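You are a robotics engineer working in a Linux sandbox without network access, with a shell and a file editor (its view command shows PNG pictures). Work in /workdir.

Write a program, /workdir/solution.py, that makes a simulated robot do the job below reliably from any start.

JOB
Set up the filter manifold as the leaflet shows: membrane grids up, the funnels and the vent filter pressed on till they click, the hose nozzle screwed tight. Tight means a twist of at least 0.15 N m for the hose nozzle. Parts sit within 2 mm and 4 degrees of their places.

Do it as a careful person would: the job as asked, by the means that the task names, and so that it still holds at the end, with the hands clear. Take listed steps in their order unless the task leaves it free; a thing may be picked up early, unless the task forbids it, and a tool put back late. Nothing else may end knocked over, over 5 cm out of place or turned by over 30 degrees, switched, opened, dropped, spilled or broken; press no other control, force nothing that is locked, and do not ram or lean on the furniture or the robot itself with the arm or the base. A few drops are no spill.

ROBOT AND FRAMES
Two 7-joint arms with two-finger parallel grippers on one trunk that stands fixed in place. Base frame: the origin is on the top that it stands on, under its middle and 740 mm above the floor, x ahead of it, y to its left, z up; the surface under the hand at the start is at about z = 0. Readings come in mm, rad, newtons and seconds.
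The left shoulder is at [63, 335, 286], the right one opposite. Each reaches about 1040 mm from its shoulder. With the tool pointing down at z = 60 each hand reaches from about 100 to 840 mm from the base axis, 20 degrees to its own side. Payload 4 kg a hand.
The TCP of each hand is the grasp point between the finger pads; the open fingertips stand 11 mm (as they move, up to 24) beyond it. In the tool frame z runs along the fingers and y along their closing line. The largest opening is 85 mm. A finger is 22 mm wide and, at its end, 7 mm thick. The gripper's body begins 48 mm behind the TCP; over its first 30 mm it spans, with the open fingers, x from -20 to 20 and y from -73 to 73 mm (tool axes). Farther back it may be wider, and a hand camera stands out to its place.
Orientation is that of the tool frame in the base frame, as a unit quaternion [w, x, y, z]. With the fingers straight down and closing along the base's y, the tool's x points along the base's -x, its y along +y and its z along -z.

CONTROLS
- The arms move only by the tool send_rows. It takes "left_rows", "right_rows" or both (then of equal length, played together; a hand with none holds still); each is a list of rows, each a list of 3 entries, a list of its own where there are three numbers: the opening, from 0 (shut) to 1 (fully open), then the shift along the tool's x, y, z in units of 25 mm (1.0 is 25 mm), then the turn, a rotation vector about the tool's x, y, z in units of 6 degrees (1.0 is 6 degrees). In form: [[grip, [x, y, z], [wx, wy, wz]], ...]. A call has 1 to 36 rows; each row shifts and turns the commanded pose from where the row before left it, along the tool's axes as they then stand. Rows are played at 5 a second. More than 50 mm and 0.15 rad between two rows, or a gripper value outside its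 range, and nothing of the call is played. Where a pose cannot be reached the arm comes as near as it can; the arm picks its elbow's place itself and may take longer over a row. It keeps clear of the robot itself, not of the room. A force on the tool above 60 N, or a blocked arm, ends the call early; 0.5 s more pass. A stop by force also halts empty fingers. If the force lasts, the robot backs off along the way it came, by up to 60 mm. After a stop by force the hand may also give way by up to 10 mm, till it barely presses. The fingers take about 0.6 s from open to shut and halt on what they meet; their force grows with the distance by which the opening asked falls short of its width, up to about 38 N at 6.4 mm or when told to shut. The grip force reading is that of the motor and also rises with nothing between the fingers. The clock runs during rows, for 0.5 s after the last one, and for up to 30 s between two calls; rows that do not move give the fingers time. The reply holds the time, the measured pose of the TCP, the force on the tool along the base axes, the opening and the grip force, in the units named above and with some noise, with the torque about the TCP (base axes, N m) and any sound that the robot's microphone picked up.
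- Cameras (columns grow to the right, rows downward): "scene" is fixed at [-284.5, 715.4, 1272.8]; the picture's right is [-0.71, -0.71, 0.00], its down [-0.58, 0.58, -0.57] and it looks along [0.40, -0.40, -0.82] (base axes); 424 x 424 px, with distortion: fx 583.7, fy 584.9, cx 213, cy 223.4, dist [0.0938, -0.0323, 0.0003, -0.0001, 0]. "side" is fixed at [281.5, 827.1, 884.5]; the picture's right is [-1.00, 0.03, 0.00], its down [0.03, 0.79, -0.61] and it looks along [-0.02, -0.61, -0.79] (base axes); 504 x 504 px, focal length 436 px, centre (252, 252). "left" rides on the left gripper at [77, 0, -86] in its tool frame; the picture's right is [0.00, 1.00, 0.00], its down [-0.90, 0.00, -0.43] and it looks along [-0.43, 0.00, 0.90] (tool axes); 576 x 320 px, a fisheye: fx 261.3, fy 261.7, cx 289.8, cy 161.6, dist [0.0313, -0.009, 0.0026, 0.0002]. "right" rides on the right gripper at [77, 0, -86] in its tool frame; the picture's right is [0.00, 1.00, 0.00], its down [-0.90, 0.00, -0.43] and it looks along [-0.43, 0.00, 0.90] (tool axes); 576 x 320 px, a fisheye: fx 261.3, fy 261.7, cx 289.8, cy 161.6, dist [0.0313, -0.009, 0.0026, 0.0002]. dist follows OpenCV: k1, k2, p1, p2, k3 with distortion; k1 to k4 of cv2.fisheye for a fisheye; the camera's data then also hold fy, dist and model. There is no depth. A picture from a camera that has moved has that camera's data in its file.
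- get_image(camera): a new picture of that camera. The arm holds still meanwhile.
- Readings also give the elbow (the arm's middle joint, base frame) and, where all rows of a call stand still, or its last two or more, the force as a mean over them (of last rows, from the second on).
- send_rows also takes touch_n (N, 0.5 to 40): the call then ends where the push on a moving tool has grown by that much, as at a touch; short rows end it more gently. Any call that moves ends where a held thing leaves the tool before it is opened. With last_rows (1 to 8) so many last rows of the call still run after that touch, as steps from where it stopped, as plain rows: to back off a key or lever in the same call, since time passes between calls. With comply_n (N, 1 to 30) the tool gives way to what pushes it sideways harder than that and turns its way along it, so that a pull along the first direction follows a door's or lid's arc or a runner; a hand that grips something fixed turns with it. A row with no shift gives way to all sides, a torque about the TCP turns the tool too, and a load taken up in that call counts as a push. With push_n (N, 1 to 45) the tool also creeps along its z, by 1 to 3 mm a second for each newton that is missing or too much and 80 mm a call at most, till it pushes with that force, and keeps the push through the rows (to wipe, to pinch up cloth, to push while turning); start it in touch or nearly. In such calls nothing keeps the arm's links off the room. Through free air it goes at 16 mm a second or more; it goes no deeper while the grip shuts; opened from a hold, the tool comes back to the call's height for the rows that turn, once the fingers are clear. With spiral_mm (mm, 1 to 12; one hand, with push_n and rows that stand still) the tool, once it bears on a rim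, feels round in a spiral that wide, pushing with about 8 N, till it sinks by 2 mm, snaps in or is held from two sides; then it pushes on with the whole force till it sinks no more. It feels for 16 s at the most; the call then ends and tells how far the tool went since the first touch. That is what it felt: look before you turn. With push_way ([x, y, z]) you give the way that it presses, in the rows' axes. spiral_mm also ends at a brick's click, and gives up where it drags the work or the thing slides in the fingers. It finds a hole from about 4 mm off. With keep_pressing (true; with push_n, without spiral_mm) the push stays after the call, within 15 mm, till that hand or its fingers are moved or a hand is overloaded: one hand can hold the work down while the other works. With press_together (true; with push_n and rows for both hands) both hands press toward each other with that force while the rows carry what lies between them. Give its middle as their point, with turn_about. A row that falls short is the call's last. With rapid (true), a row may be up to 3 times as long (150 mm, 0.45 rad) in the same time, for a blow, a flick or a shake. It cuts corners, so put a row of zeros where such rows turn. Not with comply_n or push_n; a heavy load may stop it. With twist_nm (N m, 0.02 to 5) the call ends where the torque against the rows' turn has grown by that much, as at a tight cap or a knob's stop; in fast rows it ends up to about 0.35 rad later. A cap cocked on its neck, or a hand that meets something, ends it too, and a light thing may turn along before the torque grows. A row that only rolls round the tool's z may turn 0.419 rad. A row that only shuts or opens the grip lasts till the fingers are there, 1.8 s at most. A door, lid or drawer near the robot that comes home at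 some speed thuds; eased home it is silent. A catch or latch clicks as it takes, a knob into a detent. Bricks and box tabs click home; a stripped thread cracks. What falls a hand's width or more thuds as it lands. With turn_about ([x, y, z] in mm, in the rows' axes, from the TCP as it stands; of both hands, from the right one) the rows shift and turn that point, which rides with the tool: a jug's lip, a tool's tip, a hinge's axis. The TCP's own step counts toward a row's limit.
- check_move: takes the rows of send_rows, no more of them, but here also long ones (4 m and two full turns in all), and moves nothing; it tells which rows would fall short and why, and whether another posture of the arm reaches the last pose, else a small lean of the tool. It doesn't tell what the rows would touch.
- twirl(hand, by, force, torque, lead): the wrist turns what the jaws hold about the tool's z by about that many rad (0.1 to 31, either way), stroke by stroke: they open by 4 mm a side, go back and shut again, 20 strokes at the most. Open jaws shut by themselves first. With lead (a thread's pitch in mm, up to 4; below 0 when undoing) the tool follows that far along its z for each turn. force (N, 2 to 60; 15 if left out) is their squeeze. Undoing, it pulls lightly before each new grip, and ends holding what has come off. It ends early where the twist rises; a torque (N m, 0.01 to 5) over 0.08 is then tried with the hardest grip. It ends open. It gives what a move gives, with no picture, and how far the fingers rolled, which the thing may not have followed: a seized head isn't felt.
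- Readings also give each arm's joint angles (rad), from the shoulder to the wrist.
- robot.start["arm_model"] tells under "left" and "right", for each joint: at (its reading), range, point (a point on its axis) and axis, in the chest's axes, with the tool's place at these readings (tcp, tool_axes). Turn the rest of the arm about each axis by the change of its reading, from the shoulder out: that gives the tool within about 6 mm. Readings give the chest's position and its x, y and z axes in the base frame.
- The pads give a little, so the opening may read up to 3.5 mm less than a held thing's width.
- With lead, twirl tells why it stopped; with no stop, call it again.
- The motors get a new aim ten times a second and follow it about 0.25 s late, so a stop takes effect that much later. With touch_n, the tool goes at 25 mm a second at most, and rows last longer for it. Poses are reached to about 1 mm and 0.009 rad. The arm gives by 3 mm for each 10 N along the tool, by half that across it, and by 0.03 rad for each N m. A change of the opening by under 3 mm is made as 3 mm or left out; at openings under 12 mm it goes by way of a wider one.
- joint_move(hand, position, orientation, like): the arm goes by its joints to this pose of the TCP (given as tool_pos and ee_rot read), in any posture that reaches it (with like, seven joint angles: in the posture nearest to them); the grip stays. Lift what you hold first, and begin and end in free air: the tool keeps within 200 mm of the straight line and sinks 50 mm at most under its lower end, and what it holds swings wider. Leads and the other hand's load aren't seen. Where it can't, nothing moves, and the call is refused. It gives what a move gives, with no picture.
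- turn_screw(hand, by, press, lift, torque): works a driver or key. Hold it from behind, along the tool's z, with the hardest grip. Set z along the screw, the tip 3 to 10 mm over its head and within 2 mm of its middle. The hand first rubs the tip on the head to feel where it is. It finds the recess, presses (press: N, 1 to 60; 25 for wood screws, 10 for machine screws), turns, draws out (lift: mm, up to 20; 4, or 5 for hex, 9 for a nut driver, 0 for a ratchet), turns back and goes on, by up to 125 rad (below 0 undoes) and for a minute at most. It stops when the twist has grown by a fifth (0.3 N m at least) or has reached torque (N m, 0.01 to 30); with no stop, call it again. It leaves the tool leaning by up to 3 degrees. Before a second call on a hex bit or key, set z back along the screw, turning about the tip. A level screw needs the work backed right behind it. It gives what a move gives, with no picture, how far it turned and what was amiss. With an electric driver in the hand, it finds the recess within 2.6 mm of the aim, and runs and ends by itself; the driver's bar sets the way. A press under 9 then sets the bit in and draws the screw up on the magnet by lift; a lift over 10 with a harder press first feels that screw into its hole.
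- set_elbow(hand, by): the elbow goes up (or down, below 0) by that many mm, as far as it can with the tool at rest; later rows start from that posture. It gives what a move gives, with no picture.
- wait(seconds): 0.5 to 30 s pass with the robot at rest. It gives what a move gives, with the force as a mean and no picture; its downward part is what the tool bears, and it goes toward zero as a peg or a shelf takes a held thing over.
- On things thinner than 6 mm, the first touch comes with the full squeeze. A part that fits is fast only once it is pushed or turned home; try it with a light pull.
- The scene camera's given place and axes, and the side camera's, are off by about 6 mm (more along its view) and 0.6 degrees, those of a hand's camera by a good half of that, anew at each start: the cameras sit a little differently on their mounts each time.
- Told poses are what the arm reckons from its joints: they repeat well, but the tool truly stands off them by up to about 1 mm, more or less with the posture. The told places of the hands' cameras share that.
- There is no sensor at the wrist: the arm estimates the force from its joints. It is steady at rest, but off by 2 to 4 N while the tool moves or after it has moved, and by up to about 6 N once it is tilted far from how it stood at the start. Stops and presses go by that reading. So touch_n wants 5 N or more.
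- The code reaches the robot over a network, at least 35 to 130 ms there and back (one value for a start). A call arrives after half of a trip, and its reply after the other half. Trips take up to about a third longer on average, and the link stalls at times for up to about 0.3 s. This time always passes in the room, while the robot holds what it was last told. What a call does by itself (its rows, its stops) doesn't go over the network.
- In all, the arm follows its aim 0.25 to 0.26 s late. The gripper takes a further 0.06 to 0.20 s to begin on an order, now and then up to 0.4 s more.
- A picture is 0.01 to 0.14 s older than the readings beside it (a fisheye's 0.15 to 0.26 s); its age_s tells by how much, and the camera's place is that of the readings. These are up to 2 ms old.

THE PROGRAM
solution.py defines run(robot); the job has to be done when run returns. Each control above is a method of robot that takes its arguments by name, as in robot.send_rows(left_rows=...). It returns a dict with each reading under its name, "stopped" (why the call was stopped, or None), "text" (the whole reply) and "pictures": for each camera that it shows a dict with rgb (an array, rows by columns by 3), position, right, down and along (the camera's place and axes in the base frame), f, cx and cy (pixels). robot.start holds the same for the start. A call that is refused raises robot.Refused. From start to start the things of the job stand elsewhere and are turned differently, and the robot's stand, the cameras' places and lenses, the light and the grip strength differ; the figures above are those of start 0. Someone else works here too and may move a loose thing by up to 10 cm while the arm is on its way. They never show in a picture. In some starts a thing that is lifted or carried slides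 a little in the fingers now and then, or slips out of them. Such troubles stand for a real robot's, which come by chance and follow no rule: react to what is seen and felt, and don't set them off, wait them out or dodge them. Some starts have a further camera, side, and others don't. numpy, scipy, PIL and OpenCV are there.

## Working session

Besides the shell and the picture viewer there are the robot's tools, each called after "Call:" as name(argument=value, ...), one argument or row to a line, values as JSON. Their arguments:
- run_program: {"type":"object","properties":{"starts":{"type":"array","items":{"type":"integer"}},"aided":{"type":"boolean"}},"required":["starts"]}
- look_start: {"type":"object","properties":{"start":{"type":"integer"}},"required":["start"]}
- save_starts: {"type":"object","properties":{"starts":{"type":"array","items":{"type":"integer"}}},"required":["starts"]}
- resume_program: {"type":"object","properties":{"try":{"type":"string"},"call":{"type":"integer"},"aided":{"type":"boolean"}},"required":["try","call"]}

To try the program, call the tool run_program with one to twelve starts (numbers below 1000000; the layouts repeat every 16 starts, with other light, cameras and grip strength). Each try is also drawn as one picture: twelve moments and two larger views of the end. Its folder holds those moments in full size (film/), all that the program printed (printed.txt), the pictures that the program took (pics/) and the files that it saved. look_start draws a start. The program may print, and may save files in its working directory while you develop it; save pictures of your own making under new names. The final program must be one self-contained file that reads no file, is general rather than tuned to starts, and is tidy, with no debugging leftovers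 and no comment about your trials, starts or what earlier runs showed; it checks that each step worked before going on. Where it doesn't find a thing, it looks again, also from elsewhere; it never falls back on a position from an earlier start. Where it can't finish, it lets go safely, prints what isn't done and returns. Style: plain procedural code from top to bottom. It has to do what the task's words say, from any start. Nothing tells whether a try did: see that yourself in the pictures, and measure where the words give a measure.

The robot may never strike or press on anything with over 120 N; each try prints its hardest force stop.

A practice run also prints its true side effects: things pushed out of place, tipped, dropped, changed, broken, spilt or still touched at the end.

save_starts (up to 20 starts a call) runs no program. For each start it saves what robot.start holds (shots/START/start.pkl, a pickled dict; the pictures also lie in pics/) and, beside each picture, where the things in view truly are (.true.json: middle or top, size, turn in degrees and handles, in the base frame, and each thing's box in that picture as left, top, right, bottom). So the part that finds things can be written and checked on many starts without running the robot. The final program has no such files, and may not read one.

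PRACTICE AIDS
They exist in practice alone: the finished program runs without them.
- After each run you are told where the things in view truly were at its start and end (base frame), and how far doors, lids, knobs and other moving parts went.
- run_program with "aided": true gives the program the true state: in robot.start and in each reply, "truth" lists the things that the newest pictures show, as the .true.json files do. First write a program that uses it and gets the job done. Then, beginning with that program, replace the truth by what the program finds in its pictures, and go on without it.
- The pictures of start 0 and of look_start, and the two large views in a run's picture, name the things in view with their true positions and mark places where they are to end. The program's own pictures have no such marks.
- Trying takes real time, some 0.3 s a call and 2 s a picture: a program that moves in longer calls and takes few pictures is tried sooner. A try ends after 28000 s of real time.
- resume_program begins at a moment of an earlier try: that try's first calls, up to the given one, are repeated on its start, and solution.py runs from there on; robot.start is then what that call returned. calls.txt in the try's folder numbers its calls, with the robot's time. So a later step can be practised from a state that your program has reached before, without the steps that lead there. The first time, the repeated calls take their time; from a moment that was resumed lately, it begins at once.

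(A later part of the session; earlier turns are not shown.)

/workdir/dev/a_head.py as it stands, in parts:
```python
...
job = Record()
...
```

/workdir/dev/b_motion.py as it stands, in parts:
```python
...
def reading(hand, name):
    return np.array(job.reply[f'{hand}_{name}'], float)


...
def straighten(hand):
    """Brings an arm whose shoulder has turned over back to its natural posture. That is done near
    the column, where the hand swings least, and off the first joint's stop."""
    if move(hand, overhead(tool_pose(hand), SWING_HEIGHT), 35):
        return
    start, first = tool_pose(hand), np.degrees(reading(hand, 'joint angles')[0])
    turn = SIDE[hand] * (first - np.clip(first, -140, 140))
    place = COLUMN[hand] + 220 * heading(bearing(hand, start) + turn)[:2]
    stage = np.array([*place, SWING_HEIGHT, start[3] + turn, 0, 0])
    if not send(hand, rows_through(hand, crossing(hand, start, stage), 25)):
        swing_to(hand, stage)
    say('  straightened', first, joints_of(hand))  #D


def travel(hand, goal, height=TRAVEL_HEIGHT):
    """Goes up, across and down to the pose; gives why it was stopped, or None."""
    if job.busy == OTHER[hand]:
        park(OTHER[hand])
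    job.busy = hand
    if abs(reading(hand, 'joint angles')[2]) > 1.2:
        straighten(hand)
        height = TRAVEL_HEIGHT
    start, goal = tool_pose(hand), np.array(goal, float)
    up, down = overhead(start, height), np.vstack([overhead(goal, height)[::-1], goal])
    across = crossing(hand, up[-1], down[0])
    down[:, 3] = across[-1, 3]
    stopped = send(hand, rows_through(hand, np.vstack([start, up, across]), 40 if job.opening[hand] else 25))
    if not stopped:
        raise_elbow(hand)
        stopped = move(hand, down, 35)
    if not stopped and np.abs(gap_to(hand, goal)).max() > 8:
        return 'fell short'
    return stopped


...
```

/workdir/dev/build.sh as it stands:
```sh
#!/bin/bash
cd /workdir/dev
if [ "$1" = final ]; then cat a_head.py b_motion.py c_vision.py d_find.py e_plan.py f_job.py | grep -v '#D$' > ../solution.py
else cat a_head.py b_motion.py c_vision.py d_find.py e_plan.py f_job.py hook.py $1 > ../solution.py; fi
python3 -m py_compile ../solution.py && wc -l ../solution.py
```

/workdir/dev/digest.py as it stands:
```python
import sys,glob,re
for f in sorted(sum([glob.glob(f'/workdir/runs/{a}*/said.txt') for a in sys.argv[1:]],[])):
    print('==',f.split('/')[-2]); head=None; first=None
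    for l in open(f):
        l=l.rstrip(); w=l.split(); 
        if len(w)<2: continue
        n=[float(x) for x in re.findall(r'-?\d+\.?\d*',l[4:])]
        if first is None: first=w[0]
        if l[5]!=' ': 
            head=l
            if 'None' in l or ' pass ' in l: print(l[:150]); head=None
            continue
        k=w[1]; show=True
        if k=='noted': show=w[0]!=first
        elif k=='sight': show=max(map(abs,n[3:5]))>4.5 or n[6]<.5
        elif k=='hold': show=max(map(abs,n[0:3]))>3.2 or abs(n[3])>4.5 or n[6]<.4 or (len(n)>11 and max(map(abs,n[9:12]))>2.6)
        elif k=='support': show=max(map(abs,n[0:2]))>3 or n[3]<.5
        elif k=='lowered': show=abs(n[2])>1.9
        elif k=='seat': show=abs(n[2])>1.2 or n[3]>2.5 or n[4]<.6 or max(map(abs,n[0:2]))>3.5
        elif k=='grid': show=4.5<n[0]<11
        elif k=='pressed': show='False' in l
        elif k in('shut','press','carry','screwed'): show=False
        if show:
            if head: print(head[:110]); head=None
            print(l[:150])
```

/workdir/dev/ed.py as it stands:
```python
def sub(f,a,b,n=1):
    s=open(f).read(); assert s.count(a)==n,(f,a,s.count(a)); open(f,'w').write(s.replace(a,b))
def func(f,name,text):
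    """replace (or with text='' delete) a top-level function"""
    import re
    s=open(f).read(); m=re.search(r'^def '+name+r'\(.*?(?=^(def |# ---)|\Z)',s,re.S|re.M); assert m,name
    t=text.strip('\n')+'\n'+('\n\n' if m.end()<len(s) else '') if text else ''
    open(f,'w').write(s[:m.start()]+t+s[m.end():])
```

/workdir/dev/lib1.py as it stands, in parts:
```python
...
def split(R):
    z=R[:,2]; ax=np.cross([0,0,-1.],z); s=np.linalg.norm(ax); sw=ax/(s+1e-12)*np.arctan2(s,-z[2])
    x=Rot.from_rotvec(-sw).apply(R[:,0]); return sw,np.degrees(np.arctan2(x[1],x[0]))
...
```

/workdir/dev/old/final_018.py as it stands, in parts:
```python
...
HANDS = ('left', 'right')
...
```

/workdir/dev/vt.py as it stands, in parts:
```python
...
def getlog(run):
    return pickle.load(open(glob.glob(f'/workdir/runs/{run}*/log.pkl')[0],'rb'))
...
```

```bash
cd /workdir/dev && python3 digest.py 024; grep -h "straight\|REFUSED" ../runs/024*/said.txt
```

```text
== 024_start53
 232 vent filter 165 direct left -24.0 [107.8 584.0 45.8 0.00 -24.0 -0.00] 2.9 t 418.7
 246   hold [-2.8 1.0 2.3] [1.3 -0.27 -0.56] 0.80 0.86 35.1 err [-0.80 -2.7 -0.10] tilt 1 0
 258 bung -100 direct left -8.0 [181.2 530.2 42.0 60.0 -8.0 -0.00] 1.1 t 459.6
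 268   straightened 26.0 [-56 -13 2 104 1 89 -2]
 279   lowered [0.05 -0.00 11.5 -0.09 0.03 0.16] [0.60 1.0 -0.10] True False
 284 bung 0 direct left -24.0 [78.0 499.8 43.2 90.0 -24.0 -0.00] 2.3 t 505.0
 287   straightened -56.2 [61 -13 0 104 0 89 -61]
 297   REFUSED joint_move it found no way there; nothing moved [25 24 143 105 -14 94 29]
 297   swing refused [77.7 549.3 380.0 89.9 0.00 0.00]
 297   straightened 32.2 [25 24 143 105 -14 94 29]
 310   seat [-1.2 1.2 -1.9] 1.4 0.90 err [-0.70 -0.50 -1.9] tilt 1 0
 317 bung 100 direct left -24.0 [185.9 420.7 43.2 60.0 -24.0 -0.00] 2.9 t 566.3
 331   REFUSED joint_move it found no way there; nothing moved [62 26 141 105 -16 95 20]
 331   swing refused [223.4 477.3 380.0 60.2 0.00 0.00]
 331   straightened 56.4 [62 26 141 105 -16 95 20]
 343   lowered [0.35 0.27 13.5 0.02 -0.04 0.08] [-1.6 -0.90 2.0] True False
 347 filter base -100 direct left 0.00 [348.0 590.0 53.9 45.0 0.00 -0.00] 0.00 t 617.2
 350   straightened 113.3 [34 -13 -1 104 0 89 26]
 367   lowered [0.03 -0.56 26.7 0.09 0.17 0.08] [-0.10 -0.30 2.5] True False
 371 filter base 0 direct left -4.0 [286.5 476.5 54.6 45.0 -4.0 -0.00] 0.76 t 665.5
 389   lowered [0.29 -0.75 26.7 0.04 -0.06 -0.07] [-0.60 -2.4 1.8] True False
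 390   lowered [-0.01 -1.2 25.6 0.04 -0.11 0.04] [-1.3 1.5 0.20] True False
 391   spiral [-2.1 -3.6 0.28 0.47 0.34 0.48] [6.0 8.5 6.6] False
 452 membrane 100 direct right 0.00 [314.0 -252.0 45.6 0.00 0.00 -0.00] 1.9 t 830.9
 471   lowered [0.28 0.23 -2.3 -0.12 -0.02 -0.20] [0.70 -1.6 4.6] False False
 534 funnel 100 direct left -16.0 [71.9 -222.9 64.3 30.0 -16.0 -0.00] 3.3 t 969.4
 545   support filter base [-4.2 -2.1 0.01] 0.63
 552   lowered [0.38 -0.25 6.9 0.28 0.36 0.24] [-0.50 0.30 -0.30] True False
 553   lowered [0.68 0.25 5.7 0.16 0.03 -0.05] [-1.4 -2.2 0.60] True False
 554   spiral [3.2 2.4 0.19 0.69 -0.59 0.31] [-0.60 -0.10 2.1] False
== 024_start57
   4   straightened 34.3 [-21 -13 0 104 0 89 -159]
  43   straightened -86.8 [63 -13 -1 104 0 89 136]
  60 manifold [192.4 -135.1 84.4] l[2.0 -0.32 2.8 -0.20 0.14 0.04] r[1.1 0.50 -2.0 -0.09 0.05 0.23] [386.0 -25
  60   noted bung [176.0 164.0 0.00] 0.82
  60   noted bung [76.0 180.0 0.00] 0.76
  60   noted bung [84.0 40.0 0.00] 0.70
  60   noted hose nozzle [306.0 -310.0 0.00] 0.59
  60   noted vent filter [204.0 326.0 5.0] 0.69
  60   noted membrane [288.0 -446.0 22.0] 0.97
  60   noted membrane [278.0 -510.0 22.0] 0.96
  60   noted membrane [268.0 -574.0 22.0] 0.95
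  60   noted filter base [290.0 154.0 5.0] 0.72
  60   noted filter base [304.0 220.0 5.0] 0.71
  60   noted filter base [316.0 284.0 5.0] 0.70
  60   noted funnel [74.0 -424.0 0.00] 0.59
  60   noted funnel [130.0 -624.0 0.00] 0.56
  60   noted funnel [162.0 -476.0 0.00] 0.54
  60 hose nozzle -165 direct right -32.0 [306.0 -299.6 28.5 90.0 -32.0 -0.00] 5.0 t 116.9
  66   sight hose nozzle [317.6 -295.7 -0.00] [11.6 14.3 -0.00] 0.00 err [1.6 -68.7 -0.00] tilt 0 0
  75   likely 1 [318.0 -228.0 17.0] 0.60 err [1.6 -68.7 17.5] tilt 0 0
  81   examine hose nozzle [318.0 -228.0 17.5] [317.2 -227.2 0.01] [-0.00 0.00 1.00] 0.77 err [1.1 -0.20 0.00] tilt 0 0
 255 vent filter 165 direct right 16.0 [204.0 320.8 45.5 90.0 16.0 -0.00] 2.0 t 470.0
 265   hold [-4.7 0.30 -1.9] [12.6 0.62 5.3] 0.75 0.84 35.7 err [0.20 0.10 0.10] tilt 14 3
 269   hold [4.6 -0.65 1.1] [-12.0 1.2 -5.1] 0.83 0.88 35.7 err [1.0 -0.60 0.90] tilt 13 14
 355 filter base -100 direct left 0.00 [290.0 154.0 53.9 -105.0 0.00 -0.00] 0.64 t 629.7
 360   straightened 19.4 [-67 -13 2 104 0 89 -1]
 433 membrane -100 direct right -16.0 [288.0 -444.0 47.8 -90.0 -16.0 -0.00] 1.5 t 765.9
 438   straightened 2.2 [-68 -13 1 104 0 89 -1]
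 453   hold [-0.52 0.05 3.5] [0.73 0.17 -0.21] 0.71 0.75 39.1 err [-0.90 -1.4 -0.80] tilt 1 1
 460   lowered [-0.09 -0.10 -2.2 0.35 0.17 0.13] [-1.4 -1.2 1.9] True False
 488 membrane 100 direct right 0.00 [278.0 -510.0 45.6 0.00 0.00 -0.00] 0.08 t 858.4
 491   straightened -16.3 [53 -13 -2 104 0 89 6]
 511 funnel -100 direct right -8.0 [131.1 -624.0 63.4 0.00 -8.0 -0.00] 0.93 t 897.3
 527   straightened 24.7 [-70 -13 2 104 0 89 72]
 539   lowered [0.71 0.30 6.4 0.08 -0.02 -0.26] [0.70 0.70 0.60] True False
 540   lowered [0.81 0.40 5.9 -0.29 0.32 0.10] [-1.0 1.0 -0.40] True False
 541   spiral [-1.8 2.1 1.4 0.27 -0.60 -1.0] [1.7 -5.8 5.0] False
 548 funnel 0 direct right -16.0 [163.1 -477.9 64.3 -60.0 -16.0 -0.00] 2.1 t 974.8
 563   support filter base [-4.3 -2.4 0.02] 0.72
 566   lowered [0.47 0.71 6.1 0.19 -0.04 -0.05] [-0.80 -1.6 -0.70] True False
 567   lowered [0.87 0.41 6.0 -0.27 0.12 0.08] [0.90 1.0 0.50] True False
 568   spiral [-1.2 -2.3 1.00 -0.03 -0.68 0.69] [5.2 4.5 5.1] False
== 024_start58
  21   straightened -39.0 [41 -13 -1 104 0 89 -43]
  59 manifold [217.8 4.4 92.4] l[3.4 2.2 5.2 0.23 -0.08 0.12] r[1.9 -0.22 -0.28 0.03 0.43 -0.12] [458.0 -48.0 
  59   noted bung [196.0 332.0 0.00] 0.83
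  59   noted bung [234.0 266.0 0.00] 0.83
  59   noted bung [230.0 392.0 0.00] 0.83
  59   noted hose nozzle [396.0 -94.0 0.00] 0.55
  59   noted vent filter [216.0 456.0 5.0] 0.66
  59   noted membrane [372.0 -356.0 22.0] 0.96
  59   noted membrane [356.0 -292.0 22.0] 0.96
  59   noted membrane [386.0 -420.0 22.0] 0.96
  59   noted filter base [380.0 332.0 5.0] 0.69
  59   noted filter base [352.0 390.0 5.0] 0.68
  59   noted filter base [324.0 450.0 5.0] 0.65
  59   noted funnel [206.0 -260.0 0.00] 0.62
  59   noted funnel [180.0 -358.0 0.00] 0.60
  59   noted funnel [350.0 -168.0 0.00] 0.56
 233 vent filter 165 direct left -16.0 [218.6 460.5 45.5 60.0 -16.0 -0.00] 1.6 t 400.3
 247   hold [-3.2 0.14 2.6] [2.5 1.5 -0.62] 0.50 0.66 36.4 err [0.90 3.3 -1.8] tilt 3 5
 250   lowered [-0.43 0.21 11.8 -0.39 0.13 -0.32] [1.7 -1.0 1.8] True False
 251   lowered [-0.73 0.31 11.8 -0.02 0.08 0.05] [0.20 0.70 2.1] True False
 252   spiral [-2.3 2.0 -2.8 -0.21 -0.05 -0.16] [0.00 1.2 0.50] True
 254 bung -100 direct right 8.0 [233.4 263.6 42.0 75.0 8.0 -0.00] 1.2 t 443.2
 270   SLIP [232.1 239.6 173.2]
 276   straightened 26.0 [-68 -13 1 104 0 89 -1]
 286   likely 3 [232.0 256.0 14.0] 0.86 err [0.10 -17.4 173.2] tilt 0 0
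 289   straightened -38.0 [41 -13 -1 104 0 89 -43]
 295   examine bung [232.0 256.0 14.5] [232.2 255.5 0.58] [0.03 0.02 1.00] 0.85 err [0.70 -1.2 0.60] tilt 2 0
 295 bung -100 direct right 8.0 [231.4 253.6 42.0 60.0 8.0 -0.00] 1.2 t 522.2
 300   straightened 11.6 [-68 -13 1 104 0 89 -1]
 311   REFUSED joint_move it found no way there; nothing moved [-76 14 -154 104 6 89 -19]
 311   swing refused [120.0 -118.4 380.0 59.9 0.00 0.00]
 311   straightened -94.9 [-76 14 -154 104 6 89 -19]
 320 bung 0 direct left -24.0 [233.9 398.7 43.2 60.0 -24.0 -0.00] 2.3 t 580.4
 323   straightened -76.6 [59 -13 0 104 0 89 -60]
 347 bung 100 direct right 24.0 [198.0 324.5 43.2 105.0 24.0 -0.00] 2.5 t 629.8
 353   straightened 17.3 [-69 -13 1 104 0 89 -1]
 364   REFUSED joint_move it found no way there; nothing moved [-66 15 -148 104 7 89 22]
 364   swing refused [114.5 -116.8 380.0 105.1 0.00 0.00]
 364   straightened -92.4 [-66 15 -148 104 7 89 22]
 370   lowered [0.17 -0.08 14.6 0.11 0.34 -0.11] [1.3 1.9 -2.6] True False
 371   lowered [0.17 0.22 2.6 -0.01 -0.11 -0.11] [0.00 -0.30 1.5] True False
 374 filter base -100 direct left 0.00 [380.0 332.0 53.9 -75.0 0.00 -0.00] 0.00 t 685.1
 377   straightened -66.2 [70 -13 -1 104 0 89 -12]
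 383   straightened 19.5 [-68 -13 1 104 0 89 -1]
 397   lowered [0.12 0.49 23.8 -0.23 0.07 -0.45] [0.30 2.1 3.3] True False
 398   lowered [0.22 0.39 23.3 -0.23 0.00 -0.30] [-1.6 -1.2 -4.0] True False
 399   spiral [-2.5 1.7 -1.7 4.2 0.12 1.1] [7.2 -8.3 7.6] False
 403   seat [-1.1 0.45 -1.3] 0.45 0.97 err [1.1 0.40 -1.3] tilt 0 0
 403 filter base 0 direct left 0.00 [352.0 390.0 53.9 90.0 0.00 -0.00] 0.00 t 762.6
 425   lowered [-0.16 0.64 24.2 0.02 -0.25 0.03] [1.7 0.60 1.0] True False
 426   lowered [0.34 0.04 23.8 0.02 -0.31 0.18] [-0.80 0.80 0.70] True False
 427   spiral [-2.3 -0.46 -1.0 2.0 -0.49 0.38] [8.1 -0.90 7.1] False
 431 filter base 100 direct left 0.00 [324.0 450.0 53.9 0.00 0.00 -0.00] 0.00 t 828.3
 448   lowered [-0.35 -0.29 24.6 -0.08 -0.10 -0.05] [-1.2 -1.0 -0.30] True False
 449   lowered [0.15 0.21 -2.0 -0.08 -0.10 -0.05] [1.7 1.7 0.30] True False
 452 membrane -100 direct right 0.00 [372.0 -356.0 45.6 75.0 0.00 -0.00] 0.00 t 866.4
 457   straightened 18.8 [-68 -13 1 104 0 89 -1]
 546 funnel 0 direct left 8.0 [205.7 -259.0 63.4 -75.0 8.0 -0.00] 1.1 t 1017.2
 559   REFUSED joint_move it found no way there; nothing moved [-76 13 -155 103 6 89 -5]
 559   swing refused [112.4 116.3 380.0 -74.8 0.00 0.00]
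 559   straightened -93.4 [-76 13 -155 103 6 89 -5]
 580 funnel 100 direct right -32.0 [184.2 -359.1 64.8 -15.0 -32.0 -0.00] 3.6 t 1074.9
 583   straightened -78.7 [59 -13 -2 104 0 89 59]
 588   straightened 28.6 [-68 -13 1 104 0 89 -1]
 604   hold [3.2 -0.60 -4.8] [-4.4 -0.08 3.1] 0.58 0.60 54.9 err [-1.7 0.40 2.2] tilt 5 0
 612   lowered [-0.57 0.69 9.6 -0.48 0.08 -0.34] [0.50 -0.90 0.50] True False
 613   lowered [-0.07 0.79 9.7 -0.15 0.33 0.21] [-0.40 1.5 -0.40] True False
 614   spiral [-3.0 3.4 3.2 0.21 -0.18 0.33] [-0.60 -0.50 2.3] False
== 024_start59
   4   straightened 114.0 [10 -13 0 104 0 89 171]
  42   straightened -94.5 [61 -13 -1 104 0 89 136]
  59 manifold [230.2 -2.9 88.1] l[0.29 4.2 -0.65 -0.08 0.20 -0.21] r[0.70 2.6 4.3 0.07 -0.04 -0.11] [466.0 -12
  59   noted bung [194.0 368.0 0.00] 0.83
  59   noted bung [124.0 226.0 0.00] 0.80
  59   noted bung [174.0 290.0 0.00] 0.79
  59   noted hose nozzle [358.0 -90.0 0.00] 0.54
  59   noted vent filter [126.0 452.0 5.0] 0.64
  59   noted membrane [356.0 -284.0 22.0] 0.97
  59   noted membrane [358.0 -350.0 22.0] 0.97
  59   noted membrane [358.0 -414.0 22.0] 0.97
  59   noted filter base [328.0 384.0 5.0] 0.71
  59   noted filter base [310.0 256.0 5.0] 0.70
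  59   noted filter base [320.0 320.0 5.0] 0.70
  59   noted funnel [266.0 -264.0 0.00] 0.62
  59   noted funnel [170.0 -294.0 0.00] 0.60
  59   noted funnel [226.0 -466.0 0.00] 0.53
 309 bung 100 direct right 24.0 [197.9 361.3 43.2 120.0 24.0 -0.00] 2.8 t 554.0
 318   NOT PICKED None None [-0.15 0.08 -0.31 0.15 -0.16 0.02] [61 61 -23 66 2 39 49]
 326   examine bung [193.8 370.5 14.5] [174.5 350.3 0.59] [0.04 0.13 0.99] 0.00 err [-73.8 -60.8 0.40] tilt 8 70
 331   straightened 16.2 [-68 -13 1 104 0 89 -1]
 340   likely 3 [250.0 412.0 16.0] 0.50 err [-55.2 -42.5 14.5] tilt 0 70
 346   examine bung [250.0 412.0 15.9] [239.0 402.0 9.2] [0.67 0.65 0.37] 0.81 err [0.00 -1.3 -0.30] tilt 69 70
 346 bung 100 direct left 40.0 [261.7 428.6 37.6 31.2 -27.0 -15.7] 8.3 t 631.0
 369   seat [0.49 0.15 -1.4] 1.3 0.90 err [1.7 0.40 -1.4] tilt 1 0
 369 filter base -100 direct left 0.00 [328.0 384.0 53.9 75.0 0.00 -0.00] 0.26 t 676.1
 372   straightened -63.3 [72 -13 0 104 0 89 -116]
 395   lowered [-0.17 -0.46 26.2 -0.33 0.32 -0.06] [0.60 0.50 2.9] True False
 452 membrane -100 direct right 0.00 [358.0 -350.0 45.6 75.0 0.00 -0.00] 0.00 t 819.7
 458   straightened 25.4 [-67 -13 2 104 0 89 -1]
 522 funnel -100 direct left 8.0 [266.3 -263.0 63.4 -105.0 8.0 -0.00] 1.4 t 936.7
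 528   straightened 18.9 [-68 -13 1 104 0 89 -1]
 538   REFUSED joint_move it found no way there; nothing moved [-76 14 -151 104 6 89 29]
 538   swing refused [136.1 123.6 380.0 -105.3 0.00 0.00]
 538   straightened -105.5 [-76 14 -151 104 6 89 29]
 549   lowered [0.33 -0.18 6.6 -0.11 0.25 -0.00] [0.50 0.10 2.3] True False
 550   lowered [1.1 -0.38 5.5 0.00 0.14 -0.01] [0.20 -0.60 -0.70] True False
 551   spiral [2.3 2.0 1.9 -0.31 -0.56 -0.44] [-2.5 -1.5 7.2] False
 560 funnel 0 direct right -16.0 [227.1 -467.9 64.3 -60.0 -16.0 -0.00] 1.5 t 1024.0
 563   straightened -74.2 [70 -13 -1 104 0 89 -71]
 569   straightened 17.6 [-68 -13 1 104 0 89 -1]
 580   support filter base [-4.3 -2.3 0.01] 0.69
 584   lowered [-0.11 0.53 5.8 -0.04 0.22 0.15] [0.10 -1.4 1.3] True False
 585   lowered [0.19 0.53 5.8 0.19 0.05 -0.01] [0.50 0.00 -1.3] True False
 586   spiral [3.2 1.1 0.38 0.20 0.19 0.07] [0.30 -0.60 -0.40] False
 598 funnel 100 direct left -16.0 [171.9 -292.9 64.3 30.0 -16.0 -0.00] 3.0 t 1101.9
 603   straightened 19.3 [-69 -13 1 104 0 89 0]
 615   REFUSED joint_move it found no way there; nothing moved [-70 14 -152 103 6 89 -113]
 615   swing refused [111.8 116.2 380.0 29.9 0.00 0.00]
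 615   straightened -107.2 [-70 14 -152 103 6 89 -113]
 625   lowered [0.23 -0.43 5.5 0.16 -0.17 0.12] [-0.10 0.30 2.1] True False
 626   lowered [1.0 0.27 4.5 0.26 0.05 0.08] [0.00 -0.80 -0.40] True False
 644   straightened -89.2 [43 -13 -2 104 -1 89 -74]
 268   straightened 26.0 [-56 -13 2 104 1 89 -2]
 287   straightened -56.2 [61 -13 0 104 0 89 -61]
 297   REFUSED joint_move it found no way there; nothing moved [25 24 143 105 -14 94 29]
 297   straightened 32.2 [25 24 143 105 -14 94 29]
 331   REFUSED joint_move it found no way there; nothing moved [62 26 141 105 -16 95 20]
 331   straightened 56.4 [62 26 141 105 -16 95 20]
 350   straightened 113.3 [34 -13 -1 104 0 89 26]
   4   straightened 34.3 [-21 -13 0 104 0 89 -159]
  43   straightened -86.8 [63 -13 -1 104 0 89 136]
 360   straightened 19.4 [-67 -13 2 104 0 89 -1]
 438   straightened 2.2 [-68 -13 1 104 0 89 -1]
 491   straightened -16.3 [53 -13 -2 104 0 89 6]
 527   straightened 24.7 [-70 -13 2 104 0 89 72]
  21   straightened -39.0 [41 -13 -1 104 0 89 -43]
 276   straightened 26.0 [-68 -13 1 104 0 89 -1]
 289   straightened -38.0 [41 -13 -1 104 0 89 -43]
 300   straightened 11.6 [-68 -13 1 104 0 89 -1]
 311   REFUSED joint_move it found no way there; nothing moved [-76 14 -154 104 6 89 -19]
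 311   straightened -94.9 [-76 14 -154 104 6 89 -19]
 323   straightened -76.6 [59 -13 0 104 0 89 -60]
 353   straightened 17.3 [-69 -13 1 104 0 89 -1]
 364   REFUSED joint_move it found no way there; nothing moved [-66 15 -148 104 7 89 22]
 364   straightened -92.4 [-66 15 -148 104 7 89 22]
 377   straightened -66.2 [70 -13 -1 104 0 89 -12]
 383   straightened 19.5 [-68 -13 1 104 0 89 -1]
 457   straightened 18.8 [-68 -13 1 104 0 89 -1]
 559   REFUSED joint_move it found no way there; nothing moved [-76 13 -155 103 6 89 -5]
 559   straightened -93.4 [-76 13 -155 103 6 89 -5]
 583   straightened -78.7 [59 -13 -2 104 0 89 59]
 588   straightened 28.6 [-68 -13 1 104 0 89 -1]
   4   straightened 114.0 [10 -13 0 104 0 89 171]
  42   straightened -94.5 [61 -13 -1 104 0 89 136]
 331   straightened 16.2 [-68 -13 1 104 0 89 -1]
 372   straightened -63.3 [72 -13 0 104 0 89 -116]
 458   straightened 25.4 [-67 -13 2 104 0 89 -1]
 528   straightened 18.9 [-68 -13 1 104 0 89 -1]
 538   REFUSED joint_move it found no way there; nothing moved [-76 14 -151 104 6 89 29]
 538   straightened -105.5 [-76 14 -151 104 6 89 29]
 563   straightened -74.2 [70 -13 -1 104 0 89 -71]
 569   straightened 17.6 [-68 -13 1 104 0 89 -1]
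 603   straightened 19.3 [-69 -13 1 104 0 89 0]
 615   REFUSED joint_move it found no way there; nothing moved [-70 14 -152 103 6 89 -113]
 615   straightened -107.2 [-70 14 -152 103 6 89 -113]
 644   straightened -89.2 [43 -13 -2 104 -1 89 -74]
```

View /workdir/runs/024_start53/film.png

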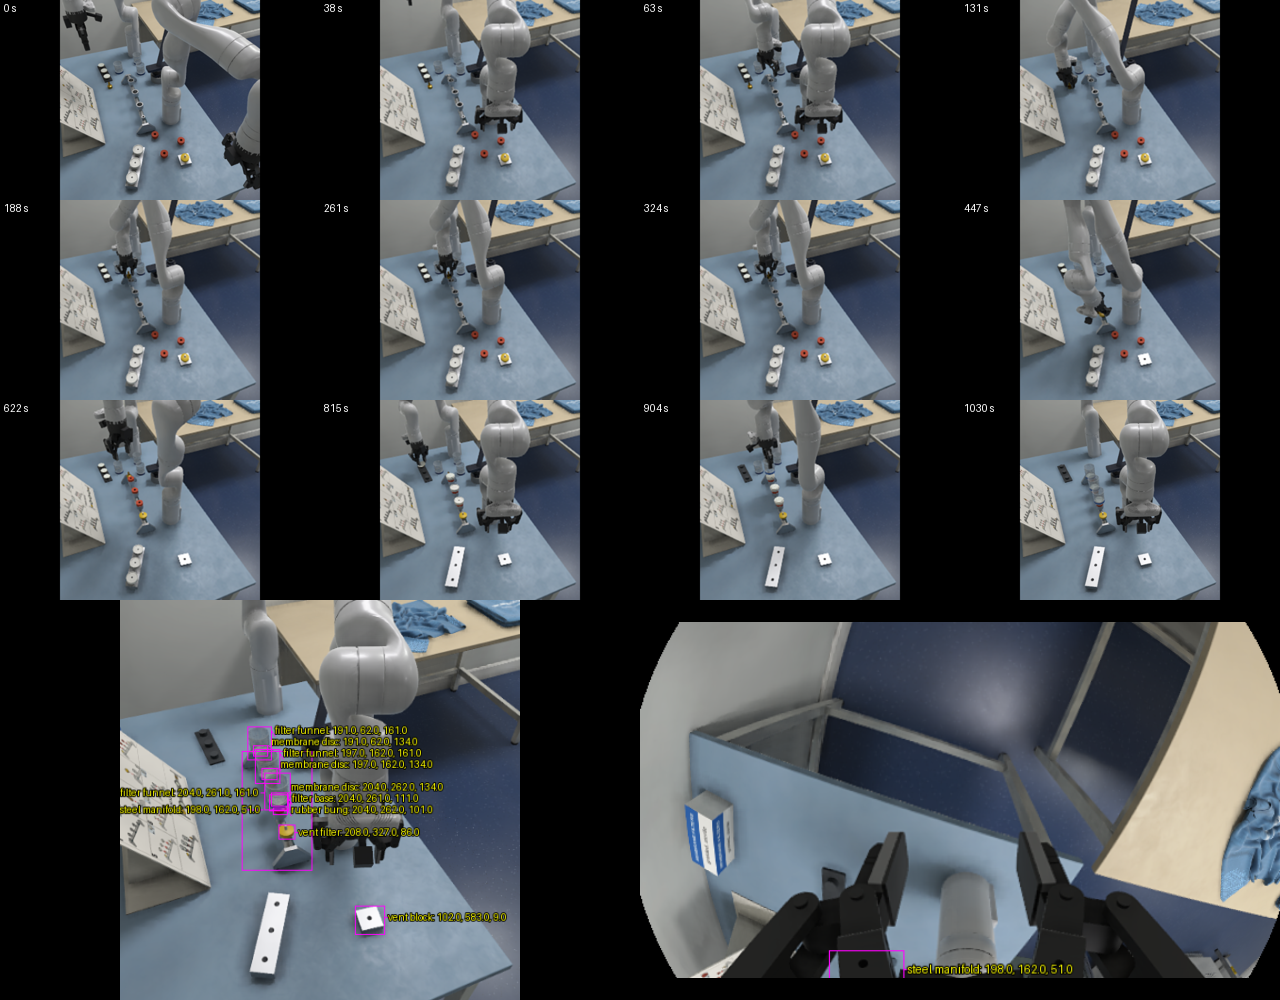

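```bash
cd /workdir/dev && cat > t41.py <<'E'
from vt import *
for run in sys.argv[1:]:
  for d in sorted(glob.glob(f'/workdir/runs/{run}*')):
    r=d.split('/')[-1]; L=getlog(r); mx={h:np.zeros(7) for h in HANDS}; short=0
    for i,l in enumerate(L):
        if l[0]=='joint_move' and run=='024':
            h=l[1]['hand']; p=next(x[2] for x in L[i-1::-1] if h+'_joint angles' in x[2])
            print('  ',i,h,np.degrees(p[h+'_joint angles']).round(),'w',p[h+'_grip_width'],p[h+'_gripper_force'],'dt',round(l[2]['time_s']-p['time_s'],1))
        for h in HANDS:
            if h+'_joint angles' in l[2]: mx[h]=np.maximum(mx[h],np.abs(np.degrees(l[2][h+'_joint angles'])))
    print(r,mx['left'].round(),mx['right'].round())
E
python3 t41.py 014 016 018 019 024; grep -n "def travel" -A22 old/final_018.py; grep -n "def raise_elbow" -A10 old/final_018.py
```

```text
014_start33 [109.  55.  82. 141.  39. 104. 136.] [153.  54. 164. 137.  56.  97. 153.]
014_start34 [170.  58. 152. 141.  47. 113. 140.] [154.  52. 156. 125.  76. 102. 152.]
014_start35 [114.  59.  81. 139.  38.  93. 145.] [109.  56. 134. 140.  54. 101. 150.]
014_start36 [107.  57.  80. 136.  52. 101. 144.] [164.  60. 154. 136.  58.  97. 151.]
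014_start37 [120.  45. 150. 140.  65. 105. 140.] [ 66.  52.  72. 139.  38.  92. 155.]
014_start38 [ 91.  56. 134. 139.  62. 102. 142.] [153.  48. 158. 138.  54. 101. 150.]
014_start39 [125.  54. 100. 140.  39.  92. 146.] [ 74.  42.  80. 132.  37.  91. 153.]
014_start40 [176.  61. 144. 140.  58. 117. 158.] [152.  47. 155. 136.  42. 101. 152.]
016_start42 [129.  57. 156. 138.  90. 103. 143.] [105.  70. 155. 136.  89. 118. 169.]
016_start43 [114.  48.  80. 141.  40.  94. 142.] [104.  62. 152. 134.  42. 102. 165.]
016_start44 [107.  52.  81. 138.  48. 106. 138.] [149.  61. 155. 138.  61. 107. 160.]
016_start45 [113.  64. 140. 139.  80. 117. 163.] [ 72.  47.  71. 137.  78.  96. 151.]
308:def travel(hand, goal, height=TRAVEL_HEIGHT):
309-    """Goes up, across and down to the pose; gives why it was stopped, or None."""
310-    if job.busy == OTHER[hand]:
311-        park(OTHER[hand])
312-    job.busy = hand
313-    shoulder_turned_over = abs(reading(hand, 'joint angles')[2]) > 1.2
314-    if shoulder_turned_over and not move(hand, overhead(tool_pose(hand), SWING_HEIGHT), 35):
315-        swing_to(hand, tool_pose(hand))
316-        height = TRAVEL_HEIGHT
317-    start, goal = tool_pose(hand), np.array(goal, float)
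318-    up, down = overhead(start, height), np.vstack([overhead(goal, height)[::-1], goal])
319-    across = crossing(hand, up[-1], down[0])
320-    down[:, 3] = across[-1, 3]
321-    stopped = send(hand, rows_through(hand, np.vstack([start, up, across]), 40 if job.opening[hand] else 25))
322-    if not stopped:
323-        raise_elbow(hand)
324-        stopped = move(hand, down, 35)
325-    if not stopped and np.abs(gap_to(hand, goal)).max() > 8:
326-        return 'fell short'
327-    return stopped
328-
329-
330-def parking_pose(hand):
277:def raise_elbow(hand):
278-    """Turning the tool swings the elbow aside; this brings it back up."""
279-    highest = 286 + 421 * np.cos(np.radians(natural_joints(hand, tool_pose(hand))[0][1]))
280-    sag = highest - reading(hand, 'elbow')[2]
281-    if sag > 25:
282-        job.reply = job.robot.set_elbow(hand=hand, by=float(sag - 5))
283-
284-
285-def crossing(hand, start, goal):
286-    """Poses from start to goal that keep off the columns and the mast and don't wind the wrist up."""
287-    goal, joints = np.array(goal, float), np.degrees(reading(hand, 'joint angles'))Traceback (most recent call last):
  File "/workdir/dev/t41.py", line 4, in <module>
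    r=d.split('/')[-1]; L=getlog(r); mx={h:np.zeros(7) for h in HANDS}; short=0
                          ~~~~~~^^^
  File "/workdir/dev/vt.py", line 28, in getlog
    return pickle.load(open(glob.glob(f'/workdir/runs/{run}*/log.pkl')[0],'rb'))
                            ~~~~~~~~~~~~~~~~~~~~~~~~~~~~~~~~~~~~~~~~~~^^^
IndexError: list index out of range
```

```bash
cd /workdir/dev && python3 t41.py 017 019 024; grep -c "swing refused" ../runs/01[4-9]*/said.txt | tr '\n' ' '
```

```text
017_start48 [130.  58. 130. 140.  87. 112. 176.] [ 96.  55. 153. 131.  86.  99. 152.]
017_start49 [109.  56.  85. 134.  71. 102. 137.] [152.  50. 152. 135.  71. 103. 152.]
017_start50 [110.  61.  80. 118.  48. 118. 159.] [151.  53. 154. 117.  77. 100. 158.]
017_start51 [129.  59. 129. 138.  91. 104. 139.] [152.  64. 155. 140.  89. 118. 162.]
019_start53 [ 91.  54.  82. 140.  46. 103. 136.] [ 87.  51. 155. 140.  44. 102. 154.]
   267 left [ 15. -26.  43. 105.  18.  94. -33.] w 25.7 38.6 dt 4.0
   286 left [-22. -27. -45. 103. -19.  95. -23.] w 48.9 0.1 dt 4.5
   349 left [113. -27.  44. 105.  19.  95. -10.] w 61.6 0.0 dt 4.3
024_start53 [128.  46. 143. 141.  52. 106. 135.] [ 69.  50.  72. 139.  35.  95. 153.]
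   3 right [  26.  -18.   31.  105.    9.   90. -176.] w 85.3 0.1 dt 2.9
   42 right [ -86.   14. -154.  104.    6.   89.  131.] w 85.3 0.0 dt 7.5
   359 left [  3. -25.  43. 105.  17.  93. -32.] w 62.6 0.0 dt 3.9
   437 right [ -4. -22.  41. 105.  14.  92. -27.] w 53.7 0.1 dt 3.7
   490 right [-14. -21. -43. 103. -14.  93.  33.] w 54.1 0.1 dt 3.8
   526 right [  4. -27.  44. 105.  18.  94.  39.] w 54.7 38.4 dt 4.2
024_start57 [115.  55.  81. 139.  45. 110. 136.] [ 97.  58. 154. 141.  56. 104. 176.]
   20 right [-25. -21. -42. 103. -14.  92. -16.] w 85.1 0.1 dt 3.7
   275 left [  9. -28.  44. 105.  19.  95. -36.] w 85.1 0.1 dt 4.1
   288 left [-25. -20. -43. 103. -14.  92. -17.] w 85.1 0.0 dt 3.7
   299 right [  1. -24.  43. 105.  16.  93. -30.] w 48.7 0.0 dt 3.8
   322 right [ -80.   15. -147.  103.    8.   89.  -69.] w 45.9 0.1 dt 7.3
   352 right [  2. -25.  43. 105.  17.  93. -31.] w 48.7 0.0 dt 4.0
   376 right [ -68.   15. -148.  103.    8.   89.  -21.] w 46.5 0.1 dt 7.2
   382 left [  3. -25.  43. 105.  17.  93. -32.] w 62.4 0.0 dt 3.9
   456 right [  3. -25.  43. 105.  17.  93. -32.] w 54.3 0.0 dt 3.9
   582 left [ -71.   16. -143.  103.    9.   89.   47.] w 68.0 0.2 dt 7.0
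   587 right [ 11. -28.  45. 105.  20.  95. -38.] w 71.1 0.0 dt 4.2
024_start58 [103.  51. 156. 142.  47.  95. 154.] [ 99.  55. 162. 135.  61. 105. 150.]
   3 right [ 97. -32.  45. 105.  23.  98. 127.] w 85.1 0.0 dt 4.7
   41 right [ -87.   14. -153.  103.    6.   89.  130.] w 85.1 0.1 dt 7.5
   330 left [  2. -25.  42. 105.  16.  93. -31.] w 85.1 0.2 dt 3.9
   371 left [ -61.   16. -144.  103.    9.   89. -128.] w 62.1 0.1 dt 7.1
   457 right [  8. -27.  44. 105.  18.  94. -35.] w 54.4 0.1 dt 4.1
   527 left [  3. -25.  43. 105.  17.  93. -32.] w 71.2 0.0 dt 3.9
   562 left [ -64.   15. -145.  103.    9.   89.  -82.] w 68.5 0.0 dt 7.2
   568 right [  3. -25.  43. 105.  17.  93. -31.] w 71.5 0.0 dt 3.9
   602 left [  3. -25.  43. 105.  17.  93. -31.] w 71.5 0.1 dt 4.0
   643 left [ -80.   17. -139.  103.   12.   89.  -91.] w 68.8 0.1 dt 6.8
024_start59 [114.  58. 160. 140.  72. 111. 143.] [114.  61. 153. 134.  54.  98. 171.]
../runs/014_start33/said.txt:0 ../runs/014_start34/said.txt:0 ../runs/014_start35/said.txt:0 ../runs/014_start36/said.txt:0 ../runs/014_start37/said.txt:0 ../runs/014_start38/said.txt:0 ../runs/014_start39/said.txt:0 ../runs/014_start40/said.txt:0 ../runs/015_start40/said.txt:0 ../runs/016_start42/said.txt:2 ../runs/016_start43/said.txt:0 ../runs/016_start44/said.txt:1 ../runs/016_start45/said.txt:1 ../runs/017_start48/said.txt:0 ../runs/017_start49/said.txt:1 ../runs/017_start50/said.txt:1 ../runs/017_start51/said.txt:2 ../runs/019_start53/said.txt:0 
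```

```bash
cd /workdir/dev && cat > /tmp/e1.py <<'E'
from ed import *
sub('b_motion.py',"    if abs(reading(hand, 'joint angles')[2]) > 1.2:\n","    if job.opening[hand] and abs(reading(hand, 'joint angles')[2]) > 2:\n")
sub('b_motion.py','"""Brings an arm whose shoulder has turned over back','"""Brings an empty arm whose shoulder has turned over back')
E
PYTHONPATH=. python3 /tmp/e1.py && ./build.sh x_drop.py; sed -n '/^ 309/,/^ 369/p' ../runs/024_start59/said.txt | cut -c1-200
```

```text
1754 ../solution.py
 309   seat [-0.94 -0.03 -0.70] 1.3 0.92 err [-0.90 0.30 -0.70] tilt 1 0
 309 bung 100 direct right 24.0 [197.9 361.3 43.2 120.0 24.0 -0.00] 2.8 t 554.0
 313   sight bung [193.8 370.5 0.02] [-0.23 2.5 0.02] 0.87 err [0.80 0.50 0.00] tilt 0 0
 318   shut 0.00 23.2 [0.10 1.6 -0.10]
 318   NOT PICKED None None [-0.15 0.08 -0.31 0.15 -0.16 0.02] [61 61 -23 66 2 39 49]
 326   examine bung [193.8 370.5 14.5] [174.5 350.3 0.59] [0.04 0.13 0.99] 0.00 err [-73.8 -60.8 0.40] tilt 8 70
 331   straightened 16.2 [-68 -13 1 104 0 89 -1]
 340   likely 3 [250.0 412.0 16.0] 0.50 err [-55.2 -42.5 14.5] tilt 0 70
 346   examine bung [250.0 412.0 15.9] [239.0 402.0 9.2] [0.67 0.65 0.37] 0.81 err [0.00 -1.3 -0.30] tilt 69 70
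 346 bung 100 direct left 40.0 [261.7 428.6 37.6 31.2 -27.0 -15.7] 8.3 t 631.0
 349   sight bung [240.1 402.4 10.6] [1.1 0.36 -0.14] 0.88 err [1.0 -0.80 1.1] tilt 69 70
 353   shut 27.2 28.5 [1.3 -0.70 -1.0]
 354   carry 150
 358   hold [0.39 0.49 0.07] [0.03 0.18 0.02] 0.85 0.85 27.2 err [0.90 -0.10 1.2] tilt 0 1
 358   support cup [0.90 1.4 -0.00] 0.80
 366   lowered [-0.15 -0.16 1.6 0.09 -0.26 0.09] [0.50 -1.3 -0.70] True False
 369   seat [0.49 0.15 -1.4] 1.3 0.90 err [1.7 0.40 -1.4] tilt 1 0
```

Call:
run_program(
  starts=[60,61,62,63],
  aided=true,
)

```text
start 60: the program ran to its end; ended at 1602 s after 763 calls; force stops 0; side effects: none; picture: runs/025_start60/film.png
truly, at the start (base frame, mm): steel manifold middle [231.0, -199.0, 51.0], turned -87.0 degrees; rubber bung middle [358.0, -37.0, 15.0], turned -63.0 degrees; rubber bung middle [227.0, 109.0, 15.0], turned -73.0 degrees; rubber bung middle [127.0, 139.0, 15.0], turned -91.0 degrees; filter base middle [319.0, 236.0, 28.0], turned -54.0 degrees; filter base middle [357.0, 184.0, 28.0], turned -54.0 degrees; filter base middle [396.0, 132.0, 28.0], turned -54.0 degrees; membrane disc middle [381.0, -482.0, 25.0], turned -53.0 degrees; membrane disc middle [420.0, -533.0, 25.0], turned -53.0 degrees; membrane disc middle [459.0, -585.0, 25.0], turned -53.0 degrees; filter funnel middle [260.0, -467.0, 34.0], turned -104.0 degrees; filter funnel middle [137.0, -504.0, 34.0], turned -65.0 degrees; filter funnel middle [150.0, -644.0, 34.0], turned -101.0 degrees; vent filter middle [220.0, 297.0, 28.0], turned -108.0 degrees; hose nozzle middle [324.0, -320.0, 21.0], turned -81.0 degrees; leaflet middle [574.0, -157.0, 133.0], turned -74.0 degrees
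truly, at the end (base frame, mm): steel manifold middle [231.0, -199.0, 51.0], turned -87.0 degrees; rubber bung middle [236.0, -299.0, 101.0], turned -169.0 degrees; rubber bung middle [225.0, -100.0, 101.0], turned -158.0 degrees; rubber bung middle [231.0, -200.0, 101.0], turned -47.0 degrees; filter base middle [230.0, -200.0, 111.0], turned 29.0 degrees; filter base middle [236.0, -299.0, 111.0], turned -68.0 degrees; filter base middle [225.0, -100.0, 111.0], turned 18.0 degrees; membrane disc middle [224.0, -100.0, 134.0], turned -57.0 degrees; membrane disc middle [235.0, -299.0, 134.0], turned 38.0 degrees; membrane disc middle [230.0, -200.0, 134.0], turned 66.0 degrees; filter funnel middle [236.0, -299.0, 161.0], turned -89.0 degrees; filter funnel middle [225.0, -100.0, 161.0], turned 24.0 degrees; filter funnel middle [230.0, -200.0, 161.0], turned -74.0 degrees; vent filter middle [222.0, -34.0, 86.0], turned -10.0 degrees; hose nozzle middle [240.0, -364.0, 94.0], turned 148.0 degrees; membrane rest middle [420.0, -533.0, 11.0], turned -53.0 degrees
calls 763 pics 119 cpu 188

start 61: the program ran to its end; ended at 1251 s after 643 calls; force stops 0; side effects: none; picture: runs/025_start61/film.png
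truly, at the start (base frame, mm): steel manifold middle [259.0, 212.0, 51.0], turned -95.0 degrees; rubber bung middle [258.0, 469.0, 15.0], turned -117.0 degrees; rubber bung middle [123.0, 439.0, 15.0], turned -104.0 degrees; rubber bung middle [185.0, 603.0, 15.0], turned -96.0 degrees; filter base middle [328.0, 649.0, 28.0], turned -72.0 degrees; filter base middle [348.0, 588.0, 28.0], turned -72.0 degrees; filter base middle [368.0, 526.0, 28.0], turned -72.0 degrees; membrane disc middle [388.0, -59.0, 25.0], turned -100.0 degrees; membrane disc middle [376.0, -123.0, 25.0], turned -100.0 degrees; membrane disc middle [365.0, -187.0, 25.0], turned -100.0 degrees; filter funnel middle [109.0, -8.0, 34.0], turned -81.0 degrees; filter funnel middle [160.0, -112.0, 34.0], turned -88.0 degrees; filter funnel middle [296.0, -272.0, 34.0], turned -71.0 degrees; vent filter middle [97.0, 669.0, 28.0], turned -107.0 degrees; hose nozzle middle [408.0, 138.0, 21.0], turned -82.0 degrees; leaflet middle [568.0, 139.0, 133.0], turned -87.0 degrees
truly, at the end (base frame, mm): steel manifold middle [259.0, 212.0, 51.0], turned -95.0 degrees; rubber bung middle [250.0, 112.0, 101.0], turned -165.0 degrees; rubber bung middle [267.0, 312.0, 101.0], turned -104.0 degrees; rubber bung middle [259.0, 212.0, 101.0], turned -131.0 degrees; filter base middle [260.0, 213.0, 111.0], turned -25.0 degrees; filter base middle [267.0, 312.0, 111.0], turned -179.0 degrees; filter base middle [249.0, 112.0, 111.0], turned 168.0 degrees; membrane disc middle [260.0, 213.0, 134.0], turned -51.0 degrees; membrane disc middle [249.0, 111.0, 134.0], turned -159.0 degrees; membrane disc middle [266.0, 312.0, 134.0], turned -175.0 degrees; filter funnel middle [249.0, 112.0, 161.0], turned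 -77.0 degrees; filter funnel middle [267.0, 312.0, 161.0], turned -177.0 degrees; filter funnel middle [260.0, 213.0, 161.0], turned -86.0 degrees; vent filter middle [272.0, 376.0, 86.0], turned 71.0 degrees; hose nozzle middle [246.0, 47.0, 94.0], turned -179.0 degrees; vent block middle [97.0, 669.0, 9.0], turned -107.0 degrees
calls 642 pics 97 cpu 122

start 62: the program ran to its end; ended at 2120 s after 902 calls; force stops 0; side effects: none; picture: runs/025_start62/film.png
truly, at the start (base frame, mm): steel manifold middle [252.0, 98.0, 51.0], turned -87.0 degrees; rubber bung middle [364.0, 285.0, 15.0], turned -128.0 degrees; rubber bung middle [202.0, 401.0, 15.0], turned -98.0 degrees; rubber bung middle [259.0, 532.0, 15.0], turned -94.0 degrees; filter base middle [388.0, 544.0, 28.0], turned -109.0 degrees; filter base middle [367.0, 482.0, 28.0], turned -109.0 degrees; filter base middle [347.0, 421.0, 28.0], turned -109.0 degrees; membrane disc middle [364.0, -188.0, 25.0], turned -97.0 degrees; membrane disc middle [357.0, -252.0, 25.0], turned -97.0 degrees; membrane disc middle [349.0, -317.0, 25.0], turned -97.0 degrees; filter funnel middle [106.0, -28.0, 34.0], turned -122.0 degrees; filter funnel middle [117.0, -197.0, 34.0], turned -126.0 degrees; filter funnel middle [175.0, -310.0, 34.0], turned -54.0 degrees; vent filter middle [155.0, 479.0, 28.0], turned -58.0 degrees; hose nozzle middle [362.0, -79.0, 21.0], turned -97.0 degrees; leaflet middle [570.0, 37.0, 133.0], turned -106.0 degrees
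truly, at the end (base frame, mm): steel manifold middle [252.0, 98.0, 51.0], turned -87.0 degrees; rubber bung middle [252.0, 98.0, 101.0], turned -144.0 degrees; rubber bung middle [246.0, 197.0, 101.0], turned 111.0 degrees; rubber bung middle [258.0, -2.0, 101.0], turned -95.0 degrees; filter base middle [245.0, 197.0, 111.0], turned 150.0 degrees; filter base middle [251.0, 98.0, 111.0], turned 88.0 degrees; filter base middle [258.0, -2.0, 111.0], turned 57.0 degrees; membrane disc middle [251.0, 98.0, 134.0], turned -98.0 degrees; membrane disc middle [257.0, -2.0, 134.0], turned -156.0 degrees; membrane disc middle [246.0, 197.0, 134.0], turned 138.0 degrees; filter funnel middle [106.0, -28.0, 34.0], turned -122.0 degrees; filter funnel middle [117.0, -197.0, 34.0], turned -126.0 degrees; filter funnel middle [175.0, -310.0, 34.0], turned -54.0 degrees; vent filter middle [242.0, 262.0, 86.0], turned 111.0 degrees; hose nozzle middle [262.0, -67.0, 94.0], turned -151.0 degrees; vent block middle [155.0, 479.0, 9.0], turned -58.0 degrees
Not done: the funnel on the port at -100 mm from the middle of the manifold.
Not done: the funnel on the port at 0 mm from the middle of the manifold.
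Not done: the funnel on the port at 100 mm from the middle of the manifold.
calls 903 pics 150 cpu 559

start 63: the program ran to its end; ended at 1028 s after 505 calls; force stops 0; side effects: none; picture: runs/025_start63/film.png
truly, at the start (base frame, mm): steel manifold middle [207.0, 110.0, 51.0], turned -84.0 degrees; rubber bung middle [260.0, 361.0, 15.0], turned -78.0 degrees; rubber bung middle [284.0, 458.0, 15.0], turned -67.0 degrees; rubber bung middle [282.0, 538.0, 15.0], turned -53.0 degrees; filter base middle [373.0, 476.0, 28.0], turned -92.0 degrees; filter base middle [370.0, 411.0, 28.0], turned -92.0 degrees; filter base middle [367.0, 346.0, 28.0], turned -92.0 degrees; membrane disc middle [464.0, -184.0, 25.0], turned -125.0 degrees; membrane disc middle [427.0, -237.0, 25.0], turned -125.0 degrees; membrane disc middle [390.0, -290.0, 25.0], turned -125.0 degrees; filter funnel middle [271.0, -160.0, 34.0], turned -87.0 degrees; filter funnel middle [160.0, -204.0, 34.0], turned -56.0 degrees; filter funnel middle [205.0, -335.0, 34.0], turned -65.0 degrees; vent filter middle [130.0, 499.0, 28.0], turned -79.0 degrees; hose nozzle middle [397.0, -31.0, 21.0], turned -85.0 degrees; leaflet middle [552.0, 169.0, 133.0], turned -85.0 degrees
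truly, at the end (base frame, mm): steel manifold middle [207.0, 110.0, 51.0], turned -84.0 degrees; rubber bung middle [207.0, 111.0, 101.0], turned -93.0 degrees; rubber bung middle [218.0, 12.0, 101.0], turned -96.0 degrees; rubber bung middle [195.0, 210.0, 101.0], turned 8.0 degrees; filter base middle [207.0, 111.0, 111.0], turned 133.0 degrees; filter base middle [349.0, 80.0, 16.0], turned 64.0 degrees; filter base middle [218.0, 12.0, 111.0], turned 133.0 degrees; membrane disc middle [464.0, -184.0, 25.0], turned -125.0 degrees; membrane disc middle [427.0, -237.0, 25.0], turned -125.0 degrees; membrane disc middle [390.0, -290.0, 25.0], turned -125.0 degrees; filter funnel middle [271.0, -160.0, 34.0], turned -87.0 degrees; filter funnel middle [160.0, -204.0, 34.0], turned -56.0 degrees; filter funnel middle [205.0, -335.0, 34.0], turned -65.0 degrees; vent filter middle [188.0, 274.0, 86.0], turned -146.0 degrees; hose nozzle middle [225.0, -53.0, 94.0], turned 139.0 degrees; vent block middle [129.0, 499.0, 9.0], turned -79.0 degrees
The robot refused a call: row 7 steps farther than a row can; nothing moved
Not done: the filter base on the port at 100 mm from the middle of the manifold.
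Not done: the membrane on the port at -100 mm from the middle of the manifold.
Not done: the membrane on the port at 0 mm from the middle of the manifold.
Not done: the membrane on the port at 100 mm from the middle of the manifold.
Not done: the funnel on the port at -100 mm from the middle of the manifold.
Not done: the funnel on the port at 0 mm from the middle of the manifold.
Not done: the funnel on the port at 100 mm from the middle of the manifold.
calls 503 pics 72 cpu 78
```

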